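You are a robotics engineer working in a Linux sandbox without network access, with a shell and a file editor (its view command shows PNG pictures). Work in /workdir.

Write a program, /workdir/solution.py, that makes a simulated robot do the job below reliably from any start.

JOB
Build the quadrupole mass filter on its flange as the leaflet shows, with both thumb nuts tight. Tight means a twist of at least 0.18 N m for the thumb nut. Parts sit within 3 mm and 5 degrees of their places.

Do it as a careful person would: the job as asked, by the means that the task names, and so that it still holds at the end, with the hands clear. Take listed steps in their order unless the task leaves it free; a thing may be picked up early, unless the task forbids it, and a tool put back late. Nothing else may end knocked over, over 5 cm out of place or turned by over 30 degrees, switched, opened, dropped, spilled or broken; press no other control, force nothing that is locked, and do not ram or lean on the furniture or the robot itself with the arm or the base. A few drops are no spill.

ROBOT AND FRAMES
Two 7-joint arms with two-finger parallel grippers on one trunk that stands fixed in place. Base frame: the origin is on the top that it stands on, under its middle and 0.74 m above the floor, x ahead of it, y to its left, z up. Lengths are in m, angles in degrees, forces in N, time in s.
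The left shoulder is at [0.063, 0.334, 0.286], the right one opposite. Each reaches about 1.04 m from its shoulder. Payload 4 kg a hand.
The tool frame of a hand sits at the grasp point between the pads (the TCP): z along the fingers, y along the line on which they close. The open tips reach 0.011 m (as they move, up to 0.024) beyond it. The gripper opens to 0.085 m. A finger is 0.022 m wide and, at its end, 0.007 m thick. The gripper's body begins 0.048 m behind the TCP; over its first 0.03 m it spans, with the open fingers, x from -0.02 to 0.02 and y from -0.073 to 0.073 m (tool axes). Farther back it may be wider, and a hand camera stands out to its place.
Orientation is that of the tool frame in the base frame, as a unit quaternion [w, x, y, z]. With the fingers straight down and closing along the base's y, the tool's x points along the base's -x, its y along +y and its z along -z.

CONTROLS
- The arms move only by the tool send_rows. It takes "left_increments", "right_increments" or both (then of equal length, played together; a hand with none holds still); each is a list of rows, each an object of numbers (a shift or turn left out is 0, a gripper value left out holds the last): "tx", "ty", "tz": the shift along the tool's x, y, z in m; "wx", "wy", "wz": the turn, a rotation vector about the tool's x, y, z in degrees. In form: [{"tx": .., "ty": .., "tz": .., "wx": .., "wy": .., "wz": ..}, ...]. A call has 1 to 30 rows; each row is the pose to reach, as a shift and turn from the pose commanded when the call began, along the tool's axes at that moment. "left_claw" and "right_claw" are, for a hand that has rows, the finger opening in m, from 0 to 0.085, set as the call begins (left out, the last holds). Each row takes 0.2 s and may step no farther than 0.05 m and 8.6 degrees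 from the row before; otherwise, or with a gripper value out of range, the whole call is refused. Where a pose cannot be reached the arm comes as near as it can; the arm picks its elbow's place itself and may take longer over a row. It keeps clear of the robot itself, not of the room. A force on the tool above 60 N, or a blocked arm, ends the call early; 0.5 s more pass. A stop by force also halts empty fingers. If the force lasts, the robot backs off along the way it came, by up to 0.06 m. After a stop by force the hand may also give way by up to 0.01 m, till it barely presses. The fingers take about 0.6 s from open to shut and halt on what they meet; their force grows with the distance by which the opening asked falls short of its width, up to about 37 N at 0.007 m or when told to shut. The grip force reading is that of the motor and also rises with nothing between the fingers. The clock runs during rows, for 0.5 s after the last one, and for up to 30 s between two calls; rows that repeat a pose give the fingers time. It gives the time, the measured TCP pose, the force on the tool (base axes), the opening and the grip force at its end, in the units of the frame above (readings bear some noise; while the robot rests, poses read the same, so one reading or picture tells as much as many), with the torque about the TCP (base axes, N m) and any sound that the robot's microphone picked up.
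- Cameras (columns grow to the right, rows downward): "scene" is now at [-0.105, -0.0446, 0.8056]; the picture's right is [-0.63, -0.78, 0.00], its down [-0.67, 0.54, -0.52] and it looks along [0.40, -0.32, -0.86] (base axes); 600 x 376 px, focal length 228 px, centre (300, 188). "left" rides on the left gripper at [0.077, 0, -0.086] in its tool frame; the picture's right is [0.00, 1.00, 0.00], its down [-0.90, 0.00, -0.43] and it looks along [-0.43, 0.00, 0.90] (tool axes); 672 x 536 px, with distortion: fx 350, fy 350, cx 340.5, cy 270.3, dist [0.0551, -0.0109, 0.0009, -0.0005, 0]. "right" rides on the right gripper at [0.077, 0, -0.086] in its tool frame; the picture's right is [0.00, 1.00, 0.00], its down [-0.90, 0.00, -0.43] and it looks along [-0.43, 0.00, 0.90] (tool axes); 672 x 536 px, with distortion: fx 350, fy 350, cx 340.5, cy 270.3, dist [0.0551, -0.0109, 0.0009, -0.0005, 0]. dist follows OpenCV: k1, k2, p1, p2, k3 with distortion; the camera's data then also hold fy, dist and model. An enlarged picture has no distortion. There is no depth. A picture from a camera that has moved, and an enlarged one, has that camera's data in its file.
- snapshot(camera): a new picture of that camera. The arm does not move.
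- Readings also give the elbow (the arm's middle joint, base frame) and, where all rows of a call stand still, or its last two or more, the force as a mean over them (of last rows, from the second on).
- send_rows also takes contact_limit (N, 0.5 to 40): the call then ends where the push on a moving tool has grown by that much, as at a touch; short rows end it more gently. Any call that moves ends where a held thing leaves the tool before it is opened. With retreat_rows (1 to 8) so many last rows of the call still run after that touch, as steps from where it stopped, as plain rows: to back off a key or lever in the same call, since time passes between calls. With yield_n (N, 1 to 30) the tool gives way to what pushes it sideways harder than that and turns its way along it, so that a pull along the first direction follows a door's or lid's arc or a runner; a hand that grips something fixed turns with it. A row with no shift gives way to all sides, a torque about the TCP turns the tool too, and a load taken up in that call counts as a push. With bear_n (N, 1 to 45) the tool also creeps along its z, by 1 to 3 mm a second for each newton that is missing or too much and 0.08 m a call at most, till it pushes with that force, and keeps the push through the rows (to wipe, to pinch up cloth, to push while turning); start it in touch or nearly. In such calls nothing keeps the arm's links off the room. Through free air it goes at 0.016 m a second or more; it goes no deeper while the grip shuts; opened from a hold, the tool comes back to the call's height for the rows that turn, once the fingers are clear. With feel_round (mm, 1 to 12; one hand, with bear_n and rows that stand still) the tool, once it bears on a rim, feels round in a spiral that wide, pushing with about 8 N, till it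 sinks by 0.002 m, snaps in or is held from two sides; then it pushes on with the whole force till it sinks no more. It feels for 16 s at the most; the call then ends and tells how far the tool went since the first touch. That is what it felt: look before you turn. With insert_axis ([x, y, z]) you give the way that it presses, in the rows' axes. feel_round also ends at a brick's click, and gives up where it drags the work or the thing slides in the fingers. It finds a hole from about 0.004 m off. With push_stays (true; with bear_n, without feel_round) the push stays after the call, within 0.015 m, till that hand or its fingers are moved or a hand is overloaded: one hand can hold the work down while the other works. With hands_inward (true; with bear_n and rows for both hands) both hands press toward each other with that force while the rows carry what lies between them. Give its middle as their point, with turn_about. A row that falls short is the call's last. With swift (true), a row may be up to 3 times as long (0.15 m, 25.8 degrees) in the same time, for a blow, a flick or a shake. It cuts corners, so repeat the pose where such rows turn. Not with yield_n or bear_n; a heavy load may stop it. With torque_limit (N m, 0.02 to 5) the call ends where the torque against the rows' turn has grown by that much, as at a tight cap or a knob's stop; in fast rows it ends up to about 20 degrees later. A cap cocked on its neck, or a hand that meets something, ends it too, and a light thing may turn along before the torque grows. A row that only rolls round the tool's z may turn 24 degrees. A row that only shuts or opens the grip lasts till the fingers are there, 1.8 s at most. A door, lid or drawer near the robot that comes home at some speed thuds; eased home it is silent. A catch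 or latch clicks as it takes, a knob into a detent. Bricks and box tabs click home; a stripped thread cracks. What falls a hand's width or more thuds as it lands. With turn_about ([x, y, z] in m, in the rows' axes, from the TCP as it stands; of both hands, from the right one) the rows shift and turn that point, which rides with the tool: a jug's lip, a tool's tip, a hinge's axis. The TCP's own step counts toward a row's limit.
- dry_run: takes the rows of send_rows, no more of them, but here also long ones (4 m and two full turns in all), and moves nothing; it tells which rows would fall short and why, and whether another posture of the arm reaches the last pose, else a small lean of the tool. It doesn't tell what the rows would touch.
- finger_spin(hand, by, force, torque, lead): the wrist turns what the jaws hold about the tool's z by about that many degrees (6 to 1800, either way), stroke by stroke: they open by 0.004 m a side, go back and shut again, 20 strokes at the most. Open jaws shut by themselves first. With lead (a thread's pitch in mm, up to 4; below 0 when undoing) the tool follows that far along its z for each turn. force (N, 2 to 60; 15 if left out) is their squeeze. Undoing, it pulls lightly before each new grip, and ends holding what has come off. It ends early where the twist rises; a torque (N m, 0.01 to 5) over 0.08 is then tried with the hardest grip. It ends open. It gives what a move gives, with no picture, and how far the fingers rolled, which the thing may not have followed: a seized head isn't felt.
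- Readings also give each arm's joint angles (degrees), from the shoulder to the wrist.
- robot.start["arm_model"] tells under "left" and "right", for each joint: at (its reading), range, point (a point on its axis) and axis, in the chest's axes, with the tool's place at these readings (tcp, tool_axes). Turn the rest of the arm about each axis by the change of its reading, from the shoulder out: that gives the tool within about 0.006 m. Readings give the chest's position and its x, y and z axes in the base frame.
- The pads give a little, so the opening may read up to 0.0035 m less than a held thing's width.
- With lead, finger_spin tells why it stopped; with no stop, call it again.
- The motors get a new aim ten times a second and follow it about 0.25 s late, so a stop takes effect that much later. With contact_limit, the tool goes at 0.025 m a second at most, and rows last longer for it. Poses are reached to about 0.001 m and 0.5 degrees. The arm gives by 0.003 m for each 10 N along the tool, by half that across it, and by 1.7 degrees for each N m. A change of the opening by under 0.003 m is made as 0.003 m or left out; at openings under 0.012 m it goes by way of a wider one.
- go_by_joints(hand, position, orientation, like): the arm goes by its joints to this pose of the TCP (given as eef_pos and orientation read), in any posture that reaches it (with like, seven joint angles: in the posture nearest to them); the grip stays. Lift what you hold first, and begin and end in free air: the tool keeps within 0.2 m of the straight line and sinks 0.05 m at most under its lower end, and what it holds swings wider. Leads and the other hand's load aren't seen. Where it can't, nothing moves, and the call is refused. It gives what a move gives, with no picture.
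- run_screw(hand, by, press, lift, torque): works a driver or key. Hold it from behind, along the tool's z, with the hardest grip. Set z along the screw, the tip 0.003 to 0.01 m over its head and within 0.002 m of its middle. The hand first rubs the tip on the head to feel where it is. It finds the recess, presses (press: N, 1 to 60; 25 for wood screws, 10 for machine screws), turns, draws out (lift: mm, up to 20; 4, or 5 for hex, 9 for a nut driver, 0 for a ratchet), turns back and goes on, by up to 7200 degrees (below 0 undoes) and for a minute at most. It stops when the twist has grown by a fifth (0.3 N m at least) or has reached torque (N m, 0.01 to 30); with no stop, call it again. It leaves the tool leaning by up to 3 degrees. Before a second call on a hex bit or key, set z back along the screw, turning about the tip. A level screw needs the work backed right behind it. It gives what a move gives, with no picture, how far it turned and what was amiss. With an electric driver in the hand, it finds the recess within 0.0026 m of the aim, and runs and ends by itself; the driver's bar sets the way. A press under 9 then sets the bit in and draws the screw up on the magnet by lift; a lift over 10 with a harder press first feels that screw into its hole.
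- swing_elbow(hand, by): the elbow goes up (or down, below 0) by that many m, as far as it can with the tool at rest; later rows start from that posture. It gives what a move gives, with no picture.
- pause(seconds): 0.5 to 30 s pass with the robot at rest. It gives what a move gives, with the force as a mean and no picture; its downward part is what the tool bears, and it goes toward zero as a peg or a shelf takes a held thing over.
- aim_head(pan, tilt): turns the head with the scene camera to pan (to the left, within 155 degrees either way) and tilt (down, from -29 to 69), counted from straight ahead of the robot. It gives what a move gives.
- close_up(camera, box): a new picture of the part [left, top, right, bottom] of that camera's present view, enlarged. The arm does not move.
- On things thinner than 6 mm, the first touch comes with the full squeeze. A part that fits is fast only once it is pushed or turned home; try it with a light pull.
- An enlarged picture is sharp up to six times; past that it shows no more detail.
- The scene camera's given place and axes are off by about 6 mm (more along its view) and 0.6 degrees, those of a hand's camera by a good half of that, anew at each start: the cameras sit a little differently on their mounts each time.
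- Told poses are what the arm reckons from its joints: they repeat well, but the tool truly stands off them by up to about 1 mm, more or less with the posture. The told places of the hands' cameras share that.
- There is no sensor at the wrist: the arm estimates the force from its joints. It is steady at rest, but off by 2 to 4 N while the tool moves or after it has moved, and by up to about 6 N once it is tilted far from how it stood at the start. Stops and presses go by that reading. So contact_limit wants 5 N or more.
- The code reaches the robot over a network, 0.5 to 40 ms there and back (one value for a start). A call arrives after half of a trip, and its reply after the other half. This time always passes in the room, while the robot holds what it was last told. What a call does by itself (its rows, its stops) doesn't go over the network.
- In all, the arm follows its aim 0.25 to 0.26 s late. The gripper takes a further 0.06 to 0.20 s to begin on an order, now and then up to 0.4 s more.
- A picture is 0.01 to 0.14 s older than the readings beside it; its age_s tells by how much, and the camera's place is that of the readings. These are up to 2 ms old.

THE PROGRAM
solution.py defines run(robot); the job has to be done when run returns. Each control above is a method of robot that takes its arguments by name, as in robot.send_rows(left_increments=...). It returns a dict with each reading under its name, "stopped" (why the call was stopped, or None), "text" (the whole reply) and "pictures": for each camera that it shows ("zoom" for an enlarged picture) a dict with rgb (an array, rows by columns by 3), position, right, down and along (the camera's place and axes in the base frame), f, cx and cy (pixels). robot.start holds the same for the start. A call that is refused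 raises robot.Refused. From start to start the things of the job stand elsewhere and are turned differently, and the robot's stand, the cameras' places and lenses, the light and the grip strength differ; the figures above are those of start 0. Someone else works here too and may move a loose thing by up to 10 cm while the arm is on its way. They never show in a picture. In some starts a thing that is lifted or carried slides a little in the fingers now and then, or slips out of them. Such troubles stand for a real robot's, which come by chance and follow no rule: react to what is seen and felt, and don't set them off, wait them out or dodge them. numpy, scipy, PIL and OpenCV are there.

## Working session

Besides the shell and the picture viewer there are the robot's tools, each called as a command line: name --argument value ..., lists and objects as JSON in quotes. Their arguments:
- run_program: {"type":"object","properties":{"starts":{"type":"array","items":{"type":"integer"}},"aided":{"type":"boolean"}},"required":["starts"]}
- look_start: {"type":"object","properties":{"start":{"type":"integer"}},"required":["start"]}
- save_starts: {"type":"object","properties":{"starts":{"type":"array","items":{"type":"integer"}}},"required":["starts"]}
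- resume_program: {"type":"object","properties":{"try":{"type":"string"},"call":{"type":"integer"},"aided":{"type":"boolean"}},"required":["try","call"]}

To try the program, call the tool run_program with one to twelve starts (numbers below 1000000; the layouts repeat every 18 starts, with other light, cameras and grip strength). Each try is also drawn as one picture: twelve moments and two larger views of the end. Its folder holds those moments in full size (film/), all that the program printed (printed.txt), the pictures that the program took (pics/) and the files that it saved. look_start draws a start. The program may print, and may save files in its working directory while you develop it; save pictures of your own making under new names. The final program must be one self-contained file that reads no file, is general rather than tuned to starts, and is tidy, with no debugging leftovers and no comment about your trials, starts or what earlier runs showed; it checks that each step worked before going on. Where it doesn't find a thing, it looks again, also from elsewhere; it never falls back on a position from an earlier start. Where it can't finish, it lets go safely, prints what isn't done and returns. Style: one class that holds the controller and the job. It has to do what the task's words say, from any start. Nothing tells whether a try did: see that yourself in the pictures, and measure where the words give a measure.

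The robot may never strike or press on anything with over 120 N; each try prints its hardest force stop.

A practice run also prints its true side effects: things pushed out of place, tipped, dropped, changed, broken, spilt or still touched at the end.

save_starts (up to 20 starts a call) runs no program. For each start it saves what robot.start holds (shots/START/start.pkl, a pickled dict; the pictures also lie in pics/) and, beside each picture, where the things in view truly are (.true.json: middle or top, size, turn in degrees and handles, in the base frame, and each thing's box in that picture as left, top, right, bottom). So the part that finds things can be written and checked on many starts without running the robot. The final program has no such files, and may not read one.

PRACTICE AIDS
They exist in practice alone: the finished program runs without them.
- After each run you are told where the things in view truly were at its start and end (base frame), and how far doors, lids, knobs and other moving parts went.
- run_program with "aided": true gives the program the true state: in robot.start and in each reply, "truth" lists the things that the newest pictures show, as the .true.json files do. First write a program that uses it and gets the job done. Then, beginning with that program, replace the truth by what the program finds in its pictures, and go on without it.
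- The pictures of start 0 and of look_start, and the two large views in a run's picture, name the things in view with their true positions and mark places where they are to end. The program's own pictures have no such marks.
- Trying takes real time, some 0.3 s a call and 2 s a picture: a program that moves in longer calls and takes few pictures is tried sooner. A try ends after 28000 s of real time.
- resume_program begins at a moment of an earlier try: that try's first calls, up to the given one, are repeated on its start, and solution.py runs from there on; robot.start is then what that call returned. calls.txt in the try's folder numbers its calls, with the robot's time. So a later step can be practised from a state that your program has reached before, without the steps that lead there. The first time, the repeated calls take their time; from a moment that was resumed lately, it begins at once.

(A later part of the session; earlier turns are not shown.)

```bash
cd /workdir; cat dev/p2_motion.py dev/p3_look.py
```

```text
    # ---- Moving ----

    def tool(self, hand):
        w, x, y, z = self.now[hand + "_orientation"]
        return frame(self.now[hand + "_eef_pos"], Rotation.from_quat([x, y, z, w]).as_matrix())

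    def rows(self, hand, poses):
        moves = [inv(self.aim[hand]) @ pose for pose in poses]
        numbers = [np.r_[move[:3, 3], np.degrees(rotation_vector(move[:3, :3]))].tolist() for move in moves]
        return {hand + "_increments": [dict(zip(("tx", "ty", "tz", "wx", "wy", "wz"), row)) for row in numbers]}

    def play(self, hand, poses, opening=None, **options):
        """Runs through the poses and tells whether the hand got to the last."""
        if opening is not None:
            options[hand + "_claw"] = float(opening)
        for first in range(0, len(poses), 20):
            chunk = poses[first:first + 20]
            self.now = self.robot.send_rows(**self.rows(hand, chunk), **options)
            asked, reached = chunk[-1], self.tool(hand)
            error = inv(asked) @ reached
            off, askew = norm(error[:3, 3]), rotation_vector(error[:3, :3])
            missed = bool(self.now["stopped"]) or off > 4 * MM or norm(askew) > 0.05
            drift = frame(0.4 * error[:3, 3], rotation(0.4 * askew))
            self.aim[hand] = reached if missed or off > 1.5 * MM else asked @ drift
            self.check_hold(hand)
            if missed:
                return False
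        return True

    def let_go(self):
        """Opens the fingers on the held part, and gives the place where it left them."""
        held, self.held = self.held, None
        self.released.append(middle_of(held.kind, self.tool(held.hand) @ held.pose))
        self.move(held.hand, self.aim[held.hand], opening=PARTS[held.kind].width + 7 * MM)
        return self.released[-1]

    def check_hold(self, hand):
        """If the held part is gone, the fingers open at once, lest they catch on something."""
        if self.held and self.now[hand + "_gripper_width"] < PARTS[self.held.kind].width - 4.5 * MM:
            kind = self.held.kind
            self.astray[kind] = self.let_go()
            raise RuntimeError(f"the {kind} slipped out of the fingers")

    @staticmethod
    def roll(hand, pose):
        """About how far the last joint stands from its middle."""
        upright = rotation(swing(pose[:3, 2], -UP)) @ pose[:3, :3]
        return wrap(azimuth(SHOULDER[hand] - carry(pose, -HAND_LENGTH * UP)) - azimuth(-upright[:, 0]))

    def strain(self, hand, pose):
        """A cost that grows toward the arm's limits and is infinite beyond them."""
        wrist = carry(pose, -HAND_LENGTH * UP)
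        span, out = norm(wrist - SHOULDER[hand]), unit(wrist - SHOULDER[hand])
        roll = abs(self.roll(hand, pose))
        if not 0.255 < span < 0.728 or roll > 140:
            return np.inf
        along = (span ** 2 + FOREARM ** 2 - UPPER_ARM ** 2) / (2 * span)
        forearm = along * out - np.sqrt(FOREARM ** 2 - along ** 2) * unit(UP - out * out[2])
        bend = angle(forearm, pose[:3, 2])
        from_other = min(norm((carry(pose, -back * UP) - SHOULDER[OTHER[hand]])[:2]) for back in (0.05, 0.15, 0.3))
        if bend > 114 or from_other < 0.1:
            return np.inf
        excess = np.array([(span - 0.67) * 25, (0.3 - span) * 15, (bend - 100) / 15, (0.14 - from_other) * 50])
        return np.maximum(excess, 0).sum() + 0.4 * (roll / 140) ** 2

    def line(self, hand, start, goal, step):
        """Poses from one to another, rolled the way that keeps the last joint in its range."""
        tip = swing(start[:3, 2], goal[:3, 2])
        twist = azimuth(((rotation(tip) @ start[:3, :3]).T @ goal[:3, :3])[:, 0])
        twist += 360 * round((self.roll(hand, goal) - self.roll(hand, start) - twist) / 360)
        degrees = np.degrees(norm(tip)) + abs(twist)
        number = int(max(distance(start, goal) / step, degrees / min(8, 600 * step))) + 1
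        return [frame(start[:3, 3] + f * (goal[:3, 3] - start[:3, 3]),
                      rotation(f * tip) @ start[:3, :3] @ turn("z", f * twist))
                for f in np.arange(1, number + 1) / number]

    def path(self, hand, stops, step):
        legs = zip([self.aim[hand]] + stops, stops)
        return [pose for start, goal in legs if not np.allclose(start, goal)
                for pose in self.line(hand, start, goal, step) + [goal]] or stops[-1:]

    def move(self, hand, goal, step=0.02, **options):
        return self.play(hand, self.path(hand, [goal], step), **options)

    def in_reach(self, hand, stops):
        poses = self.path(hand, stops, 0.05)
        poses = poses[::-(len(poses) // 28 + 1)][::-1]
        return "every row is in reach" in self.robot.dry_run(**self.rows(hand, poses))

    def route(self, hand, goal, then=()):
        """The stops of a way to the goal that keeps clear of all known things, or None."""
        start, opening = self.aim[hand], self.now[hand + "_gripper_width"]
        own, others = hand_solids(opening, opening), self.obstacles()
        if self.held:
            own = np.vstack([own, placed(SOLIDS[self.held.kind], self.held.pose)])
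        at_ends = gaps([start, goal], own, others)

        def clear(stops):
            poses = self.path(hand, stops, 0.01)
            from_ends = np.array([[norm((pose - end)[:2, 3]) for end in (start, goal)] for pose in poses])
            wanted = np.minimum((at_ends + 0.25 * np.maximum(from_ends - 0.02, 0)[..., None]).min(1), 0.02)
            return np.all(gaps(poses, own, others) > wanted - 2 * MM)

        def via(pose, aside, level):
            away = unit((pose[:3, 3] - SHOULDER[OTHER[hand]]) * (1, 1, 0) + (0.1, 0, 0))
            return shifted(pose, aside * away + UP * max(0, level - pose[2, 3]))

        top = max(start[2, 3], goal[2, 3])
        for leave, arrive in ((0, 0), (0.1, 0), (0, 0.1)):
            for level in (0, top, top + 0.04, top + 0.09, top + 0.15):
                stops = [via(start, leave, 0), via(start, leave, level),
                         via(goal, arrive, level), via(goal, arrive, 0), goal]
                if clear(stops):
                    if self.in_reach(hand, stops + list(then)):
                        return stops
                    break
        return None

    def travel(self, hand, goal, then=(), opening=None):
        """Goes to the goal if there is a way, and if the poses that are to follow are in reach."""
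        self.park(OTHER[hand])
        stops = self.route(hand, goal, then)
        if stops is None:
            return False
        self.parked.discard(hand)
        self.play(hand, self.path(hand, stops, 0.045), opening)
        if self.now["stopped"] or not alike(self.tool(hand), goal, 10 * MM):
            raise RuntimeError(f"the {hand} arm was held up on its way")
        return True

    def unwind(self, hand):
        """Rolls the free hand back from the end of its last joint's range."""
        model = self.robot.start["arm_model"][hand]
        way = np.sign(np.dot(model["axis"][6], np.array(model["tool_axes"])[:, 2]))
        joint = way * self.now[hand + "_joint angles"][6]
        back = np.arange(8, abs(joint) - 82, 8) * -np.sign(joint)
        self.play(hand, [self.aim[hand] @ frame(axes=turn("z", degrees)) for degrees in back])

    def park(self, hand):
        """Takes an arm up and out of the way, with its elbow up."""
        if hand in self.parked:
            return
        place = np.array([0.3, 0.2, 0.36] if hand == "left" else [0.42, -0.55, 0.36])
        goal = frame(place, down(azimuth(SHOULDER[hand] - place)))
        self.move(hand, shifted(self.aim[hand], UP * max(0, 0.26 - self.aim[hand][2, 3])), 0.045)
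        self.unwind(hand)
        if min(self.now[hand + "_joint angles"][1::2]) < 0 or not self.move(hand, goal, 0.045):
            orientation = np.roll(Rotation.from_matrix(goal[:3, :3]).as_quat(), 1).tolist()
            self.now = self.robot.go_by_joints(hand=hand, position=place.tolist(), orientation=orientation,
                                               like=[0, 20, 0, 90, 0, 75, 0])
            self.aim[hand] = self.tool(hand)
        if distance(self.tool(hand), goal) > 0.05:
            raise RuntimeError(f"the {hand} arm did not get out of the way")
        self.parked.add(hand)

    # ---- Looking ----

    def seated_solids(self, flange):
        return np.vstack([NOTHING] + [placed(SOLIDS[s.kind], flange @ frame(s.seat)) for s in self.seated])

    def fixtures(self):
        """The solids of the flange with its parts, and of the boards."""
        return np.vstack([placed(SOLIDS["flange"], self.flange), self.seated_solids(self.flange)]
                         + [placed(SOLIDS[name], pose) for name, pose in self.boards.items()])

    def obstacles(self, without=None):
        loose = [placed(SOLIDS[one.kind], one.pose) for one in self.loose if one is not without]
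        return np.vstack([TABLE, self.leaflet, self.fixtures()] + loose)

    def look(self, hand, points, margin, hidden=NOTHING):
        """An enlarged picture from a hand's camera that shows some points, with a margin round them."""
        tool, lens, opening = self.tool(hand), self.lenses[hand], self.now[hand + "_gripper_width"]
        view = SimpleNamespace(pose=tool @ lens.pose @ self.mounts[hand], f=lens.f, centre=lens.centre)
        points, size = np.reshape(points, (-1, 3)), np.array(lens.rgb.shape[1::-1])
        at = self.project(view, points)
        reach = np.ptp(at, axis=0) / 2 + margin * lens.f / carry(inv(view.pose), points)[:, 2].mean()
        reach = size * np.clip(max(reach / size), 0.085, 0.5)
        middle = np.clip((at.min(0) + at.max(0)) / 2, reach, size - reach)
        box = np.r_[middle - reach, middle + reach].astype(int).tolist()
        shot = self.robot.close_up(camera=hand, box=box)["pictures"]["zoom"]
        fingers = placed(hand_solids(opening, opening)[:7], tool)
        return self.prepared(shot, self.mounts[hand], np.vstack([fingers, hidden]))

    def watch(self, point, away, views, hands=SHOULDER, worth=None):
        """Brings a camera before a point and gives its hand, or None.

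        Each view is a bearing from the arm's side, a tilt from the vertical and a roll. The best comes first,
        unless a function tells the worth of each place for the camera.
        """
        options = []
        for hand, (rank, (bearing, tilt, roll)) in product(hands, enumerate(views)):
            toward = azimuth(SHOULDER[hand] - point)
            sight = turn("z", toward + bearing) @ turn("y", tilt) @ turn("z", -bearing)
            eye, axes = point + away * sight[:, 2], sight @ down(-roll, 10)
            goal = frame(eye - axes @ self.lenses[hand].pose[:3, 3], axes)
            cost = self.strain(hand, goal) + 0.8 * (hand in self.parked) + (-worth(eye) if worth else 0.3 * rank)
            options.append((cost, hand, goal))
        for cost, hand, goal in sorted(options, key=lambda option: option[0]):
            if cost < np.inf and self.travel(hand, goal):
                return hand
        return None

    def overview(self):
        """Enlarged pictures of the table from the head."""
        view, pictures = self.prepared(self.robot.snapshot(camera="scene")["pictures"]["scene"]), []
        size = np.array(view.rgb.shape[1::-1])
        for x, y in product((0.08, 0.42, 0.76), (-0.34, 0.0)):
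            at = self.project(view, np.array(list(product((x - 0.18, x + 0.18), (y - 0.18, y + 0.18), [0]))))
            low, high = np.clip([at.min(0), at.max(0)], 0, size).astype(int).tolist()
            if min(np.subtract(high, low)) > 20:
                pictures.append(self.prepared(self.robot.close_up(camera="scene", box=low + high)["pictures"]["zoom"]))
        return pictures

    def find_leaflet(self):
        """Finds the leaflet where it stands before the robot, for the hands to keep clear of it."""
        self.robot.aim_head(pan=0, tilt=42)
        picture = self.prepared(self.robot.snapshot(camera="scene")["pictures"]["scene"])
        places, guesses = np.mgrid[0.3:1.0:0.008, -0.15:0.3:0.008, 0:1].reshape(3, -1, 1).transpose(1, 2, 0), []
        for yaw in range(-40, 41, 2):
            points, along = self.visible_edges(EDGES["leaflet"][::2], frame(axes=turn("z", yaw)), 10 * UP)
            ways = self.project(picture, places + points + along * MM) - self.project(picture, places + points)
            score = self.agreement(picture, places + points, self.double_angle(ways))
            guesses.append((score.max(), frame(places[score.argmax(), 0], turn("z", yaw))))
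        fits = [self.fit([picture], EDGES["leaflet"], guess, (5, 5, 3), (0.4, 0.4, 1))
                for _, guess in sorted(guesses, key=lambda guess: -guess[0])[:6]]
        best = max(fits, key=lambda fit: fit.merit)
        if best.support > 0.4:
            self.leaflet = placed(SOLIDS["leaflet"], best.pose)

    def spot(self, pictures, name, middle, reach, most):
        """Fits of the flange's face or of a board, the best first."""
        level, pixel, yaws = (16, 1.5, range(0, 45, 5)) if name == "flange" else (8, 3, range(-180, 180, 3))
        fits = []
        for guess in self.search(pictures, EDGES[name], np.eye(4), middle, reach, most, level * MM, pixel * MM, yaws):
            picture = min(pictures, key=lambda p: norm(self.project(p, guess[:3, 3]) - np.array(p.rgb.shape[1::-1]) / 2))
            fits.append(self.fit([picture], EDGES[name], guess, (2, 2, 2), (0.3, 0.3, 2)))
        return sorted(fits, key=lambda fit: -fit.merit)

    def fit_flange(self, picture, guess, with_parts=False, slack=1):
        """Fits what shows of the flange and its studs and, if asked, of the parts on it."""
        groups = [FLANGE] + [EDGES[s.kind] + np.r_[s.seat / MM, np.zeros(10)] for s in self.seated if with_parts]
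        level = frame(guess[:3, 3] * (1, 1, 0), turn("z", azimuth(guess[:3, 0])))
        return self.fit([picture], np.vstack(groups), level, (1.5, 1.5, 0.4 * slack), (0.07 * slack, 0.07 * slack, 1.5),
                        screens=self.seated_solids(level))

    def find_flange(self, picture, slack=1):
        """Finds the flange and the way its studs lie, anywhere in a picture."""
        fits = []
        for face in self.spot([picture], "flange", self.flange[:3, 3], 0.2, 3)[:1]:
            for degrees in range(0, 360, 45):
                fit = self.fit_flange(picture, face.pose @ frame(axes=turn("z", degrees)), True, slack)
                fit.merit -= 0.0002 * angle(fit.pose[:3, 0], self.flange[:3, 0])
                fits.append(fit)
        best = max(fits, key=lambda fit: fit.merit, default=None)
        if best and best.support > 0.45:
            self.flange = best.pose
            return True
        return False

    def measure_flange(self, hand):
        """Renews the flange's pose; False if it has to be looked at again."""
        hidden = placed(SOLIDS[self.held.kind], self.tool(hand) @ self.held.pose) if self.held else NOTHING
        points = carry(self.flange, FLANGE[:, :3] * MM)
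        fit = self.fit_flange(self.look(hand, points, 8 * MM, hidden), self.flange)
< truncated lines 266-326 >
...ar a place: its pose over the origin, and how to search for it so."""
        model = PARTS[kind]
        floors, half = [8 * MM if model.round else 14 * MM], model.width / 2
        if kind in self.astray and norm((place - self.flange[:3, 3])[:2]) < 0.15:
            floors += [s.seat[2] + PARTS[s.kind].height for s in self.seated if not PARTS[s.kind].round][-1:]
        for floor in floors:
            pixel, yaws = (0.7 * MM, [0]) if model.round else (1.5 * MM, range(0, 180, 5))
            yield frame(floor * UP), dict(level=floor + model.height, pixel=pixel, yaws=yaws)
            if kind in self.astray and model.round:
                yaws = range(0, 180, 4) if model.either_way else range(0, 360, 8)
                yield (frame((model.height / 2, 0, floor + half), turn("y", -90)),
                       dict(level=floor + 1.5 * half, band=0.6 * half, pixel=half / 9, yaws=yaws))

    def suited(self, picture, kind, pose):
        """The picture as it best shows a part in about that pose, with the model that goes with it.

        For a part that may lie anywhere, the edges of all that is fixed are struck out.
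        """
        picture = SimpleNamespace(**vars(picture), model=EDGES[kind])
        if kind in self.astray:
            things = [(FLANGE, self.flange)] + [(EDGES[name], place) for name, place in self.boards.items()]
            things += [(EDGES[s.kind], self.flange @ frame(s.seat)) for s in self.seated]
            clear = (picture.margin > 0).astype(np.uint8)
            for edges, place in things:
                edges = self.uncovered(edges, place, picture, self.seated_solids(self.flange))
                points, along = self.visible_edges(edges, place, picture.pose[:3, 3])
                strokes = self.project(picture, np.stack([points - 3 * MM * along, points + 3 * MM * along], axis=1))
                cv2.polylines(clear, list(strokes.round().astype(np.int32)), False, 0)
            picture.margin = cv2.distanceTransform(clear, cv2.DIST_L2, 3)
        if kind == "rod" and abs(pose[2, 2]) < 0.7:
            picture = self.golden(picture)
            picture.model = EDGES["rod outline"]
        return picture

    def fit_lying(self, pictures, kind, pose):
        """The rough pose of a part on its side, which may lean on something or lie on top of it."""
        def fit(guess, shift, twist, ways):
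            return self.fit(pictures, pictures[0].model, guess, (*shift, PARTS[kind].height / MM / 12), (5, twist, 0.01),
                            (ways, guess[:3, :3]), middle_of(kind, guess), self.fixtures())

        middle, way = middle_of(kind, pose), unit(pose[:3, 2] * (1, 1, 0))
        level, sight = np.cross(way, UP), unit(pictures[0].pose[:3, 3] - middle)
        flat = frame(middle, np.column_stack([np.cross(level, way), level, way])) @ frame(-PARTS[kind].height / 2 * UP)
        flat = self.grounded(pictures[0], kind, flat, 0.05)
        fits = [fit(flat, (0.5, 1.5), 0.5, flat[:3, :3])]
        fits[0].merit += 0.06
        for tip, lift in product((-25, 0, 25), (0.006, 0.022)):
            guess = self.nudged(flat, middle_of(kind, flat), np.r_[lift * sight, np.radians(tip) * level])
            fits.append(fit(guess, (8, 2), 9, np.column_stack([sight, level, way])))
        return max(fits, key=lambda one: one.merit).pose

    def fit_part(self, pictures, kind, pose, shift, twist, unsure=False):
        """Fits what shows of a part; its distance from the first camera is the least certain.

        If its pose is unsure, it may be upside down, lie crosswise or lean, though a plate is likeliest to lie flat.
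        """
        model, edges, upright, screens = PARTS[kind], pictures[0].model, abs(pose[2, 2]) > 0.7, self.fixtures()
        shifts, twists = (shift, shift, 2.5 * shift), (twist, twist, 0.01 if model.round else 4)
        fits, ways = [], [pose]
        if unsure and not model.either_way:
            ways.append(flipped(kind, pose))
        if unsure and kind == "spacer" and not upright:
            ways.append(self.nudged(pose, middle_of(kind, pose), np.r_[0, 0, 0, np.pi / 2 * UP]))
        for way in ways:
            if unsure and not upright:
                way = self.fit_lying(pictures, kind, way)
            pivot = middle_of(kind, way) + upright * np.sign(way[2, 2]) * way[:3, 2] * model.height / 2
            sight = rotation(swing(UP, pictures[0].pose[:3, 3] - pivot))
            fits.append(self.fit(pictures, edges, way, shifts, twists, (sight, way[:3, :3]), pivot, screens))
            if model.round:
                fits[-1].pose = self.grounded(pictures[0], kind, fits[-1].pose, (5 if len(pictures) == 1 else 2) * MM)
            elif kind in self.astray:
                flat = self.nudged(way, pivot, np.r_[0, 0, 0, swing(way[:3, 2], way[2, 2] * UP)])
                flat = self.grounded(pictures[0], kind, flat, 20 * MM)
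                fits.append(self.fit(pictures, edges, flat, (shift, shift, 0.3), (0.2, 0.2, 4), screens=screens))
                fits[-1].evidence *= 1.15
        return max(fits, key=lambda fit: fit.evidence)

    def sightings(self, picture, kind, middle, reach):
        """The fits of all that looks like a part of a kind."""
        model, astray = PARTS[kind], kind in self.astray
        for rest, how in self.rests(kind, middle):
            shown = self.suited(picture, kind, rest)
            shift, twist, least = (1.2, 1.5, 0.42 if rest[2, 2] > 0.7 else 0.36) if model.round else (2, 10, 0.55)
            guesses = [self.grounded(picture, kind, guess, 10 * MM * (astray and model.round))
                       for guess in self.search([shown], shown.model, rest, middle, reach, 200 if astray else 40, **how)
                       if self.has_colour(picture, kind, guess) and abs(self.drop(kind, guess)) < 40 * MM]
            for guess in guesses[:self.left(kind) + (6 if astray else 3)]:
                fit = self.fit_part([shown], kind, guess, shift, twist, astray)
                if fit.support > least and self.has_colour(picture, kind, fit.pose):
                    yield SimpleNamespace(kind=kind, first_look=picture, looks=[], **vars(fit))

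    def find_parts(self, picture, kinds, middle, reach):
        """The parts of these kinds that show in a picture; where two fits overlap, the better founded one."""
        found = [one for kind in kinds for one in self.sightings(picture, kind, middle, reach)]
        kept, taken = [], np.vstack([TABLE, placed(SOLIDS["flange"][0], self.flange), self.seated_solids(self.flange)])
        for one in sorted(found, key=lambda one: -one.evidence):
            free = gaps([one.pose], np.array(SOLIDS[one.kind]), taken).min() > -8 * MM
            if free and sum(other.kind == one.kind for other in kept) < self.left(one.kind) and not any(
                    self.overlays(picture, one, other) for other in kept):
                kept.append(one)
                taken = np.vstack([taken, placed(SOLIDS[one.kind], one.pose)])
        return kept

    def overlays(self, picture, one, other):
        """Whether a part's highest face shows just where another part does."""
        eye, top = picture.pose[:3, 3], max((pose[:3, 3] for pose in (one.pose, flipped(one.kind, one.pose))),
                                            key=lambda point: point[2])
        return not self.in_sight(top[None] + 0.2 * unit(top - eye), eye, placed(SOLIDS[other.kind], other.pose))[0]

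    def left(self, kind):
        """How many parts of a kind are still to be put in."""
        return sum(s.kind == kind for s in STEPS[len(self.seated):])

    def known(self, kind):
        return [one for one in self.loose if one.kind == kind]

    def forget(self, one):
        """Strikes a loose part from what is known, along with any earlier sighting of it."""
        middle = middle_of(one.kind, one.pose)
        self.loose = [other for other in self.loose
                      if other.kind != one.kind or norm(middle_of(other.kind, other.pose) - middle) > 10 * MM]

    def survey(self, place, kinds, attempt):
        """Looks at a place from above, and renews what is known of the boards and parts there."""
        place, roll = np.r_[place[:2], 0.03], (0, 60, -60, 110, -110)[attempt % 5]
        hand = self.watch(place, 0.33, [(0, tilt, roll) for tilt in (5, -8, 18, 30, -20)])
        if hand is None:
            return
        picture = self.look(hand, place, 0.135, self.leaflet)
        for name in {PARTS[kind].board for kind in kinds}:
            for fit in self.spot([picture], name, place, 0.25, 3)[:1]:
                if fit.support > 0.5:
                    self.boards[name] = fit.pose
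        found = self.find_parts(picture, [kind for kind in kinds if self.left(kind)], place, 0.18)
        self.loose = [one for one in self.loose if one.kind not in kinds or norm((one.pose[:3, 3] - place)[:2]) > 0.15]
        for one in found:
            self.forget(one)
            self.loose.append(one)

    def doubtful(self, kind):
        """Those parts of a kind that has gone astray that one look from above does not place for sure."""
        def plain(one):
            upright = one.pose[2, 2] > (0.9 if PARTS[kind].round else 0.999)
            return upright and PARTS[kind].either_way and abs(self.drop(kind, one.pose)) < 1.5 * MM

        return [one for one in self.known(kind) if kind in self.astray and not one.looks and not plain(one)]

    def examine(self, one):
        """Looks at a part from a second side; it is forgotten unless both looks show it."""
        kind, middle, screens = one.kind, middle_of(one.kind, one.pose), self.obstacles(one)[1:]
        points, first = carry(one.pose, EDGES[kind][::4, :3] * MM), unit(one.first_look.pose[:3, 3] - middle)
        length = one.pose[:3, 2] * PARTS[kind].round * norm(one.pose[:2, 2])

        def worth(eye):
            apart = unit(eye - middle) - first
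            return 12 * self.in_sight(points, eye, screens).mean() * min(norm(apart - length * (apart @ length)), 0.4)

        hand = self.watch(middle, 0.25, [(bearing, 25, 0) for bearing in range(0, 360, 30)], worth=worth)
        if hand:
            pictures = one.first_look, self.look(hand, outline(kind, one.pose), 25 * MM)
            looks = [self.suited(picture, kind, one.pose) for picture in pictures]
            self.forget(one)
            one = SimpleNamespace(kind=kind, looks=looks, **vars(self.fit_part(looks, kind, one.pose, 2, 8, unsure=True)))
            if one.support > 0.44:
                self.forget(one)
                self.loose.append(one)

    def locate(self, kind, attempt):
        """Finds the loose parts of a kind: where one was lost, on their board, or anywhere on the table.

        With each second attempt it looks at one more place before it settles for what it has seen.
        Parts that have fallen over are given alone, since they may be in the way of the others.
        """
        board = PARTS[kind].board
        kinds = [other for other in PARTS if PARTS[other].board == board]
        places = [self.astray[kind]] if kind in self.astray else []
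        places += [self.boards[board][:3, 3]] if board in self.boards else self.leads[board]
        raster = np.array([(x, y, 0) for x, y in product(np.arange(0.06, 0.9, 0.16), (-0.32, -0.15, 0.02))
                           if np.hypot(x, y) > 0.1])
        places += sorted(raster, key=lambda place: norm(place - (places or [self.flange[:3, 3]])[0]))
        for number, place in enumerate(places):
            if number == 1:
                self.astray.setdefault(kind, places[0])
            self.survey(place, kinds, attempt)
            for middle in [middle_of(kind, one.pose) for one in self.doubtful(kind)[:1]]:
                if norm((middle - place)[:2]) > 0.07:
                    self.survey(middle, kinds, attempt)
            for one in self.doubtful(kind)[::-1]:
                self.examine(one)
            known = self.known(kind)
            if known and number >= attempt // 2:
                known = [one for one in known if one.pose[2, 2] < 0.9] or known
                if number:
                    self.astray[kind] = max(known, key=lambda one: one.merit).pose[:3, 3]
                return known
        raise RuntimeError(f"no {kind} is to be seen")

    def check_grip(self, hand):
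        """Sees how the held part lies between the fingers, and renews what is known of it."""
        kind, tool, screens = self.held.kind, self.tool(hand), self.seated_solids(self.flange)
        pose, pivot = tool @ self.held.pose, carry(tool, (fingertip(PARTS[kind].width) - 5 * MM) * UP)

        def fit(guess, slide, swivel):
            return self.fit([picture], EDGES[kind], guess, (slide, 0.3 + slide / 15, slide),
                            (min(swivel, 1.5), swivel, min(swivel, 1.5)), (tool[:3, :3], tool[:3, :3]), pivot, screens)

        picture = self.look(hand, outline(kind, pose), 10 * MM)
        best, far = fit(pose, 0.6, 0.5), fit(pose, 3, 5)
        if far.merit > best.merit + 0.02:
            best = fit(far.pose, 1, 0.8)
        if best.support < 0.55:
            picture = self.look(hand, outline(kind, pose), 35 * MM)
            guesses = [self.nudged(pose, pivot, np.r_[0, 0, 0, np.radians(degrees) * tool[:3, 1]])
                       for degrees in range(-40, 41, 8)]
            far = max((fit(fit(guess, 6, 4).pose, 1, 0.8) for guess in guesses), key=lambda fit: fit.merit)
            if far.support > best.support + 0.12:
                best = far
        if best.support < 0.35:
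            raise RuntimeError(f"the {kind} cannot be made out between the fingers")
        self.held.pose = inv(tool) @ best.pose

    def inspect(self, step):
        """The pose of a part on its stud or in its hole, at whatever height; None if it is not there."""
        twist = 0.3 if PARTS[step.kind].round else 1.0
        upper = EDGES[step.kind][EDGES[step.kind][:, 2] > PARTS[step.kind].height / MM - 20]
        for attempt in range(3):
            hand = self.watch(carry(self.flange, 0.09 * UP), 0.23, FLANGE_VIEWS[2 * attempt:])
            if not (hand and self.measure_flange(hand)):
                continue
            poses = [self.flange @ frame(np.r_[step.seat[:2], height])
                     for height in np.arange(step.seat[2], step.entry + 3 * MM, 3 * MM)]
            picture = self.look(hand, [outline(step.kind, pose) for pose in (poses[0], poses[-1])], 5 * MM)
            fits = []
            for pose in poses:
                fits.append(self.fit([picture], upper, pose, (0.8, 0.8, 1.2), (twist, twist, twist / 2),
                                     screens=self.seated_solids(self.flange)))
                if fits[-1].support > 0.7:
                    break
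            best = max(fits, key=lambda fit: fit.merit)
            if best.support > (0.38 if self.has_colour(picture, step.kind, best.pose) else 0.55):
                return best.pose
        return None
```

```bash
cd /workdir; cat dev/p4_hand.py
```

```text
    # ---- Taking and putting ----

    @staticmethod
    def grips(kind):
        """Ways to hold a part: a cost, and the tool's pose in the part's frame.

        The lean of a long part is hard to make out if the camera sees it from its end.
        """
        model = PARTS[kind]
        rim = (4 if kind == "nut" else 2) * MM
        axis = np.outer(np.arange(rim, model.height - rim + 0.1 * MM, 0.5 * MM), UP)
        offsets = (0, 2, -2, 4.5, -4.5, 7, -7) if model.round else (0, 12, -12, 33, -33)
        leans = (0, 12, -12, 24, -24, 36, -36, 48, -48) + (60, -60, 72, -72, 90) * model.round
        for lean, offset, (rank, depth) in product(leans, offsets, enumerate(model.depths)):
            axes, tip = down(0, lean), np.array([offset * MM, 0, model.height - depth])
            cost = 0.4 * rank + abs(lean) / (30 if lean > 0 else 16) + abs(offset) / (3 if model.round else 25)
            if model.round:
                x, _, z = ((axis - tip) @ axes).T
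                bite = 0.5 * np.sum((np.abs(x) < 10 * MM) & (z < -MM))
                cost += 6 / min(bite, 8) + 3 * (model.long and 20 < lean < 55) if bite > 3 else np.inf
            if cost < np.inf and (depth > 0 or depth + 11 * MM * abs(axes[0, 2]) > 5.5 * MM):
                yield cost, frame(tip - axes[:, 2] * fingertip(model.width), axes)

    @staticmethod
    def spins(kind):
        return [frame(axes=turn("z", degrees)) for degrees in range(0, 360, 15 if PARTS[kind].round else 180)]

    @staticmethod
    def above(tool, height):
        """The tool drawn back upward, in the plane between its fingers."""
        return shifted(tool, height * unit(UP - tool[:3, 1] * tool[2, 1]))

    def placings(self, hand, step, grip):
        """Ways to bring a part so held to its seat, the best first: a cost, its spin, and how high it is let go."""
        model, options, others = PARTS[step.kind], [], self.obstacles()
        own = hand_solids(model.width, model.width + 7 * MM)
        lowest = (THREAD_START - 3 * MM if step.kind == "nut" else step.seat[2] + MM)
        heights = lowest + np.array([0, 2, 4, 7, 10, 13, 16, 20, 24, 28, 34, 42, 52, 65, 80, 100, 130]) * MM
        heights = np.r_[heights[heights < step.entry], step.entry + 10 * MM]
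        for spin in self.spins(step.kind):
            tools = [self.flange @ frame(np.r_[step.seat[:2], height]) @ spin @ grip for height in heights]
            strain = max(self.strain(hand, tools[0]), self.strain(hand, tools[-1]))
            if strain < np.inf:
                gap = np.minimum.accumulate(gaps(tools, own, others).min(1)[::-1])[::-1]
                costs = np.where((gap > MM) & (heights <= step.latest), strain + (heights - lowest) / 0.04, np.inf)
                costs += 1.5 * np.exp(-gap / (2 * MM))
                options.append((costs.min(), spin, heights[costs.argmin()]))
        return sorted((option for option in options if option[0] < np.inf), key=lambda option: option[0])

    def attitudes(self, kind, grip):
        """Ways to put a part so held on the table: a cost, and its pose over the origin.

        It may stand, lie on its side, or lean so far toward its underside that it tips onto it.
        """
        model, own = PARTS[kind], hand_solids(PARTS[kind].width, PARTS[kind].width + 7 * MM)
        for tilt in (0,) + (90, -90) * model.round + (35, -35, 55, -55) * (not model.either_way):
            rest = frame(axes=turn("y", tilt)) @ frame(-model.height / 2 * UP)
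            sunk = gaps([rest], np.array(SOLIDS[kind]), TABLE[None]).min()
            fall = max(0, sunk - gaps([rest @ grip], own, TABLE[None]).min())
            lean = angle((rest @ grip)[:3, 2], -UP)
            if lean < 80 and fall < 15 * MM:
                yield abs(tilt) / 25 + (lean / 50) ** 2 + 150 * fall, shifted(rest, (fall - sunk) * UP)

    def grasps(self, parts, step, detour):
        """Ways to take one of the parts, the best first.

        With a direct grasp the part can go into its seat; with any other it has to be set down first, at the
        cost of a detour. Each way is worked out only when it is the cheapest left: first its hand, then its opening.
        """
        model, queue, known, order = PARTS[step.kind], [], {}, count()

        def offer(cost, **details):
            if cost < np.inf:
                heappush(queue, (cost, next(order), SimpleNamespace(**details)))

        def onward(hand, hold):
            if (hand, id(hold)) not in known:
                seats = self.placings(hand, step, hold) if angle(hold[:3, 2], -UP) < (75 if model.long else 50) else []
                known[hand, id(hold)] = [min((option[0] for option in options), default=np.inf)
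                                         for options in (seats, self.attitudes(step.kind, hold))]
            return known[hand, id(hold)]

        same, over = np.eye(4), flipped(step.kind, np.eye(4))
        for one, (cost, hold) in product(parts, self.grips(step.kind)):
            lever = abs(carry(hold, fingertip(model.width) * UP)[2] - model.height / 2) * norm(one.pose[:2, 2])
            for end in (same, over):
                if (one.pose @ end)[2, 2] > -0.6:
                    offer(cost + 60 * lever - one.merit, part=one, end=end if model.either_way else same,
                          hold=hold if model.either_way else end @ hold)
        while queue:
            cost, _, grasp = heappop(queue)
            if hasattr(grasp, "opening"):
                yield grasp
            elif hasattr(grasp, "hand"):
                tools = [self.above(grasp.part.pose @ grasp.grip, height * MM) for height in (0, 7, 16, 30, 50)]
                for play, extra in ((12 * MM, 0), (6 * MM, 0.7), (3.5 * MM, 2.5)):
                    gap = gaps(tools, hand_solids(model.width, model.width + play), self.obstacles(grasp.part)).min(0)
                    if gap.min() > 0 and self.strain(grasp.hand, tools[-1]) < np.inf:
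                        seat, table = onward(grasp.hand, grasp.hold)
                        direct = seat < np.inf
                        extra += 1.5 * np.exp(-gap / (2 * MM)).sum() + (seat if direct else table + detour)
                        offer(cost + extra, opening=model.width + play, direct=direct, **vars(grasp))
            else:
                for spin, hand in product(self.spins(step.kind), SHOULDER):
                    grip = grasp.end @ spin @ grasp.hold
                    tool = grasp.part.pose @ grip
                    if tool[2, 2] < -0.55:
                        extra = self.strain(hand, tool) + 0.5 * (hand in self.parked) + 2 * abs(tool[2, 1])
                        offer(cost + extra, hand=hand, grip=grip, **vars(grasp))

    def approach(self, parts, step, detour):
        """Brings a hand over one of the parts and gives the grasp, once a close look agrees with it.

        Gives None if there is no way to take any of them.
        """
        model, refused = PARTS[step.kind], list(self.missed)
        for _ in range(6):
            for grasp in self.grasps(parts, step, detour):
                one, tool = grasp.part, grasp.part.pose @ grasp.grip
                if len(refused) < 100 and not any(alike(tool, other, 8 * MM) for other in refused):
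                    if self.travel(grasp.hand, self.above(tool, 50 * MM), [tool], grasp.opening):
                        break
                    refused.append(tool)
            else:
                return None
            picture = self.look(grasp.hand, outline(one.kind, one.pose), (10 if one.pose[2, 2] > 0.99 else 22) * MM)
            looks = [self.suited(picture, one.kind, one.pose)] + one.looks
            fit = self.fit_part(looks, one.kind, one.pose, 1.5, 2 if model.round else 4)
            if fit.support > 0.48:
                one.pose = fit.pose
            elif not one.looks:
                parts = [other for other in parts if other is not one]
                self.forget(one)
                if not parts:
                    raise RuntimeError(f"the {step.kind} is not where it was seen")
                continue
            if alike(one.pose @ grasp.grip, tool, 2.5 * MM):
                return grasp
            parts = [one]
        raise RuntimeError(f"the looks at the {step.kind} do not agree")

    def drag(self, one):
        """Draws a part to where there is more room, with the shut fingers pressed on its top."""
        model, others, options = PARTS[one.kind], self.obstacles(one), []
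        top = min(model.height / max(abs(one.pose[2, 2]), 0.01), model.width / max(norm(one.pose[:2, 2]), 0.01)) / 2
        touch = middle_of(one.kind, one.pose) + top * UP
        for bearing, length in product(range(0, 360, 20), (0.05, 0.1)):
            way = length * turn("z", bearing)[:, 0]
            slid = [shifted(one.pose, share * way + 2 * MM * UP) for share in np.linspace(0.1, 1, 7)]
            if gaps(slid, np.array(SOLIDS[one.kind]), others[1:]).min() > -MM:
                room = gaps([frame(touch + way)], solid(-10, 150, radius=120)[None], others[1:]).min()
                cost = 60 * max(abs((touch + way - self.flange[:3, 3])[1] + 0.03) - 0.07, 0) - 40 * room
                for hand, yaw, lean in product(SHOULDER, range(0, 360, 45), (0, 12, 25, 40)):
                    tool = frame(touch, down(yaw, lean)) @ frame((9 * MM * (lean > 0), 0, -fingertip(0)))
                    options.append((cost + self.strain(hand, tool) + lean / 25 + self.dice.random(), hand, tool, way))
        options = ((hand, tool, [shifted(tool, share * way) for share in np.linspace(0, 1, 16)], way)
                   for cost, hand, tool, way in sorted(options, key=lambda option: option[0]) if cost < np.inf)
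        clear = (option for option in options if gaps(option[2], hand_solids(0, 0), others).min() > MM)
        for hand, tool, stops, way in islice(clear, 40):
            if self.travel(hand, shifted(tool, 30 * MM * UP), stops, opening=0):
                self.move(hand, shifted(tool, -6 * MM * UP), 0.004, contact_limit=6)
                self.play(hand, [shifted(self.aim[hand], stop[:3, 3] - tool[:3, 3]) for stop in stops], bear_n=8)
                self.rise(hand)
                self.forget(one)
                self.astray[one.kind] = touch + way
                return
        raise RuntimeError(f"there is no way to take the {one.kind}")

    def take(self, grasp):
        """Goes down to a part and shuts the fingers on it; where a thin one leaves them little, they brush what is under it."""
        hand, one, model = grasp.hand, grasp.part, PARTS[grasp.part.kind]
        shallow = model.height < 5 * MM and abs(carry(grasp.hold, fingertip(model.width) * UP)[2] - 1.5 * MM) < 2 * MM
        tool = shifted(one.pose @ grasp.grip, -1.8 * MM * shallow * UP)
        self.missed.append(tool)
        self.move(hand, self.above(tool, 25 * MM))
        self.move(hand, tool, 0.005, contact_limit=8)
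        if distance(self.tool(hand), tool) > 2.5 * MM:
            raise RuntimeError(f"the fingers met something on their way to the {one.kind}")
        self.move(hand, self.aim[hand], opening=0 if model.round else model.width - 12 * MM)
        self.forget(one)
        if abs(self.now[hand + "_gripper_width"] - model.width) > 2.5 * MM:
            self.move(hand, self.aim[hand], opening=grasp.opening)
            raise RuntimeError(f"the fingers did not shut on the {one.kind}")
        self.held, self.missed = SimpleNamespace(kind=one.kind, hand=hand, pose=inv(grasp.hold)), []

    def carry_to_flange(self, step):
        """Takes the held part to where the camera sees the flange past it, and measures the flange."""
        hand, model = self.held.hand, PARTS[step.kind]
        own = np.vstack([hand_solids(model.width, model.width)[:7], placed(SOLIDS[step.kind], self.held.pose)])
        for attempt in range(3):
            options, points = [], carry(self.flange, EDGES["flange"][:, :3] * MM)
            for cost, spin, _ in self.placings(hand, step, inv(self.held.pose))[:3]:
                for x, y in product(np.arange(-0.12, 0.13, 0.04), repeat=2):
                    tool = shifted(self.seat_pose(step, spin, 0.18), (x, y, 0.02 * attempt))
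                    camera = SimpleNamespace(**{**vars(self.lenses[hand]), "pose": tool @ self.lenses[hand].pose})
                    shown = np.all(np.abs(self.project(camera, points) / camera.centre - 1) < 0.9, axis=1)
                    shown &= self.in_sight(points, camera.pose[:3, 3],
                                           np.vstack([placed(own, tool), self.seated_solids(self.flange)]))
                    way = distance(self.aim[hand], tool) + np.hypot(x, y)
                    if shown.mean() > 0.4:
                        options.append((cost + self.strain(hand, tool) - 6 * min(shown.mean(), 0.85) + 4 * way, tool))
            options = [tool for cost, tool in sorted(options, key=lambda option: option[0])[:8] if cost < np.inf]
            there = attempt < 2 and any(self.travel(hand, tool) for tool in options)
            there = there or self.watch(carry(self.flange, 0.06 * UP), 0.36, FLANGE_VIEWS[attempt:], [hand])
            if there and self.measure_flange(hand):
                return
        raise RuntimeError(f"the {step.kind} cannot be brought to the flange")

    def seat_pose(self, step, spin, height, aside=(0, 0)):
        """The tool's pose with the held part over its seat."""
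        return self.flange @ frame(np.r_[step.seat[:2] + aside, height]) @ spin @ inv(self.held.pose)

    def held_height(self):
        """How high over the table the held part's underside is; of a plate, at the higher of its holes."""
        pose = inv(self.flange) @ self.tool(self.held.hand) @ self.held.pose
        return pose[2, 3] + abs(pose[2, 0]) * (0 if PARTS[self.held.kind].round else 34 * MM)

    def in_line(self, step):
        """Whether the held part is so near the axis of its seat that to steer it there forces nothing."""
        pose = inv(self.flange) @ self.tool(self.held.hand) @ self.held.pose
        return norm((pose[:3, 3] - step.seat)[:2]) < 7 * MM and angle(pose[:3, 2], UP) < 15

    def ease_past(self, step, spin, edge, attempt):
        """Lowers the held part past an edge at some height, and tells whether it got past.

        Later attempts aim a little aside. Where the part is caught, it goes on in a small helix.
        """
        def ring(radius, phase):
            return radius * np.array([np.cos(phase), np.sin(phase)])

        if not self.in_line(step):
            return False
        hand, aside = self.held.hand, ring(min(attempt, 1.5) * 0.5 * MM, 2.4 * attempt)
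        spin = spin @ frame(axes=turn("z", (0, 0, 0.6, -0.6)[attempt % 4]))
        self.move(hand, self.seat_pose(step, spin, edge + 3 * MM, aside), 3 * MM, contact_limit=10)
        below = self.seat_pose(step, spin, edge - 6 * MM, aside)
        if not self.move(hand, below, 1.5 * MM, contact_limit=6):
            heights = self.held_height() - 0.2 * MM * np.arange(14)
            self.play(hand, [self.seat_pose(step, spin, height, aside + ring(1.1 * MM, 1.1 * i))
                             for i, height in enumerate(heights)] + [self.seat_pose(step, spin, heights[-1], aside)])
            self.move(hand, below, 1.5 * MM, contact_limit=6)
        self.check_grip(hand)
        return self.in_line(step) and self.held_height() < edge - 3.5 * MM

    def enter(self, step):
        """Starts the held part onto the studs or into its hole; gives its spin and how high it is to be let go."""
        hand = self.held.hand
        for attempt in range(4):
            for _ in range(3):
                for _, spin, release in self.placings(hand, step, inv(self.held.pose))[:8]:
                    hover = self.seat_pose(step, spin, step.entry + 10 * MM)
                    if self.travel(hand, hover, [self.seat_pose(step, spin, release)]):
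                        break
                else:
                    raise RuntimeError(f"the {step.kind} cannot go into its seat as it is held")
                self.check_grip(hand)
                if distance(self.seat_pose(step, spin, step.entry + 10 * MM), hover) < 2 * MM:
                    break
            if self.ease_past(step, spin, step.entry, attempt):
                return spin, release
            self.move(hand, shifted(self.aim[hand], 18 * MM * UP), 0.005)
            self.carry_to_flange(step)
        raise RuntimeError(f"the {step.kind} does not go in")

    def lower(self, step, spin, release):
        """Slides the held part down its guide, lets it go and draws the hand clear."""
        hand = self.held.hand
        if step.entry > STUD_STEP > release - MM and self.held_height() > STUD_STEP - 3 * MM:
            attempts = 8 if step.latest < STUD_STEP else 1
            any(self.ease_past(step, spin, STUD_STEP, attempt) for attempt in range(attempts))
        if release < self.held_height() - MM and self.in_line(step):
            self.move(hand, self.seat_pose(step, spin, release), 0.004, contact_limit=8)
        self.let_go()
        self.rise(hand)

    def rise(self, hand):
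        """Draws a hand straight up: until it and what it holds are over the studs if it is near them, else a little."""
        tool = self.aim[hand]
        lowest = outline(self.held.kind, tool @ self.held.pose)[:, 2].min() if self.held else tool[2, 3] - 0.03
        near = norm((tool - self.flange)[:2, 3]) < 0.12
        self.move(hand, shifted(tool, UP * max(0.03, near * (0.17 - lowest))))

    def free_spots(self):
        """Poses on the table for the held part, the best first."""
        hand, kind, grip = self.held.hand, self.held.kind, inv(self.held.pose)
        width, others, options = PARTS[kind].width, self.obstacles()[1:], []
        own = np.vstack([hand_solids(width, width + 7 * MM), placed(SOLIDS[kind], self.held.pose)])
        spots = [frame(self.flange[:3, 3] * (1, 1, 0) + (x, y, 0))
                 for x, y in product(np.arange(-0.18, 0.19, 0.03), np.arange(-0.12, 0.04, 0.03))]
        crowding = -gaps(spots, solid(0, 100, radius=50)[None], others).min(1) / 0.02 + self.dice.random(len(spots))
        for (cost, rest), i, yaw in product(self.attitudes(kind, grip), np.argsort(crowding)[:12], range(0, 360, 30)):
            pose = spots[i] @ frame(axes=turn("z", yaw)) @ rest
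            cost += crowding[i] + self.strain(hand, pose @ grip)
            if cost < np.inf and gaps([pose @ grip], own, others).min() > 8 * MM:
                options.append((cost, pose))
        return [pose for _, pose in sorted(options, key=lambda option: option[0])]

    def set_down(self):
        """Puts the held part on a free spot of the table, from where it can be taken anew."""
        with suppress(RuntimeError):
            self.check_grip(self.held.hand)
        hand, kind, grip = self.held.hand, self.held.kind, inv(self.held.pose)
        for pose in self.free_spots()[:60]:
            if self.travel(hand, shifted(pose @ grip, 30 * MM * UP), [pose @ grip]):
                self.move(hand, shifted(pose @ grip, -2 * MM * UP), 0.004, contact_limit=6)
                break
        else:
            self.move(hand, shifted(self.aim[hand], -self.aim[hand][2, 3] * UP), 0.004, contact_limit=6)
        self.astray[kind] = self.let_go()
        self.released.pop()
        self.rise(hand)
```

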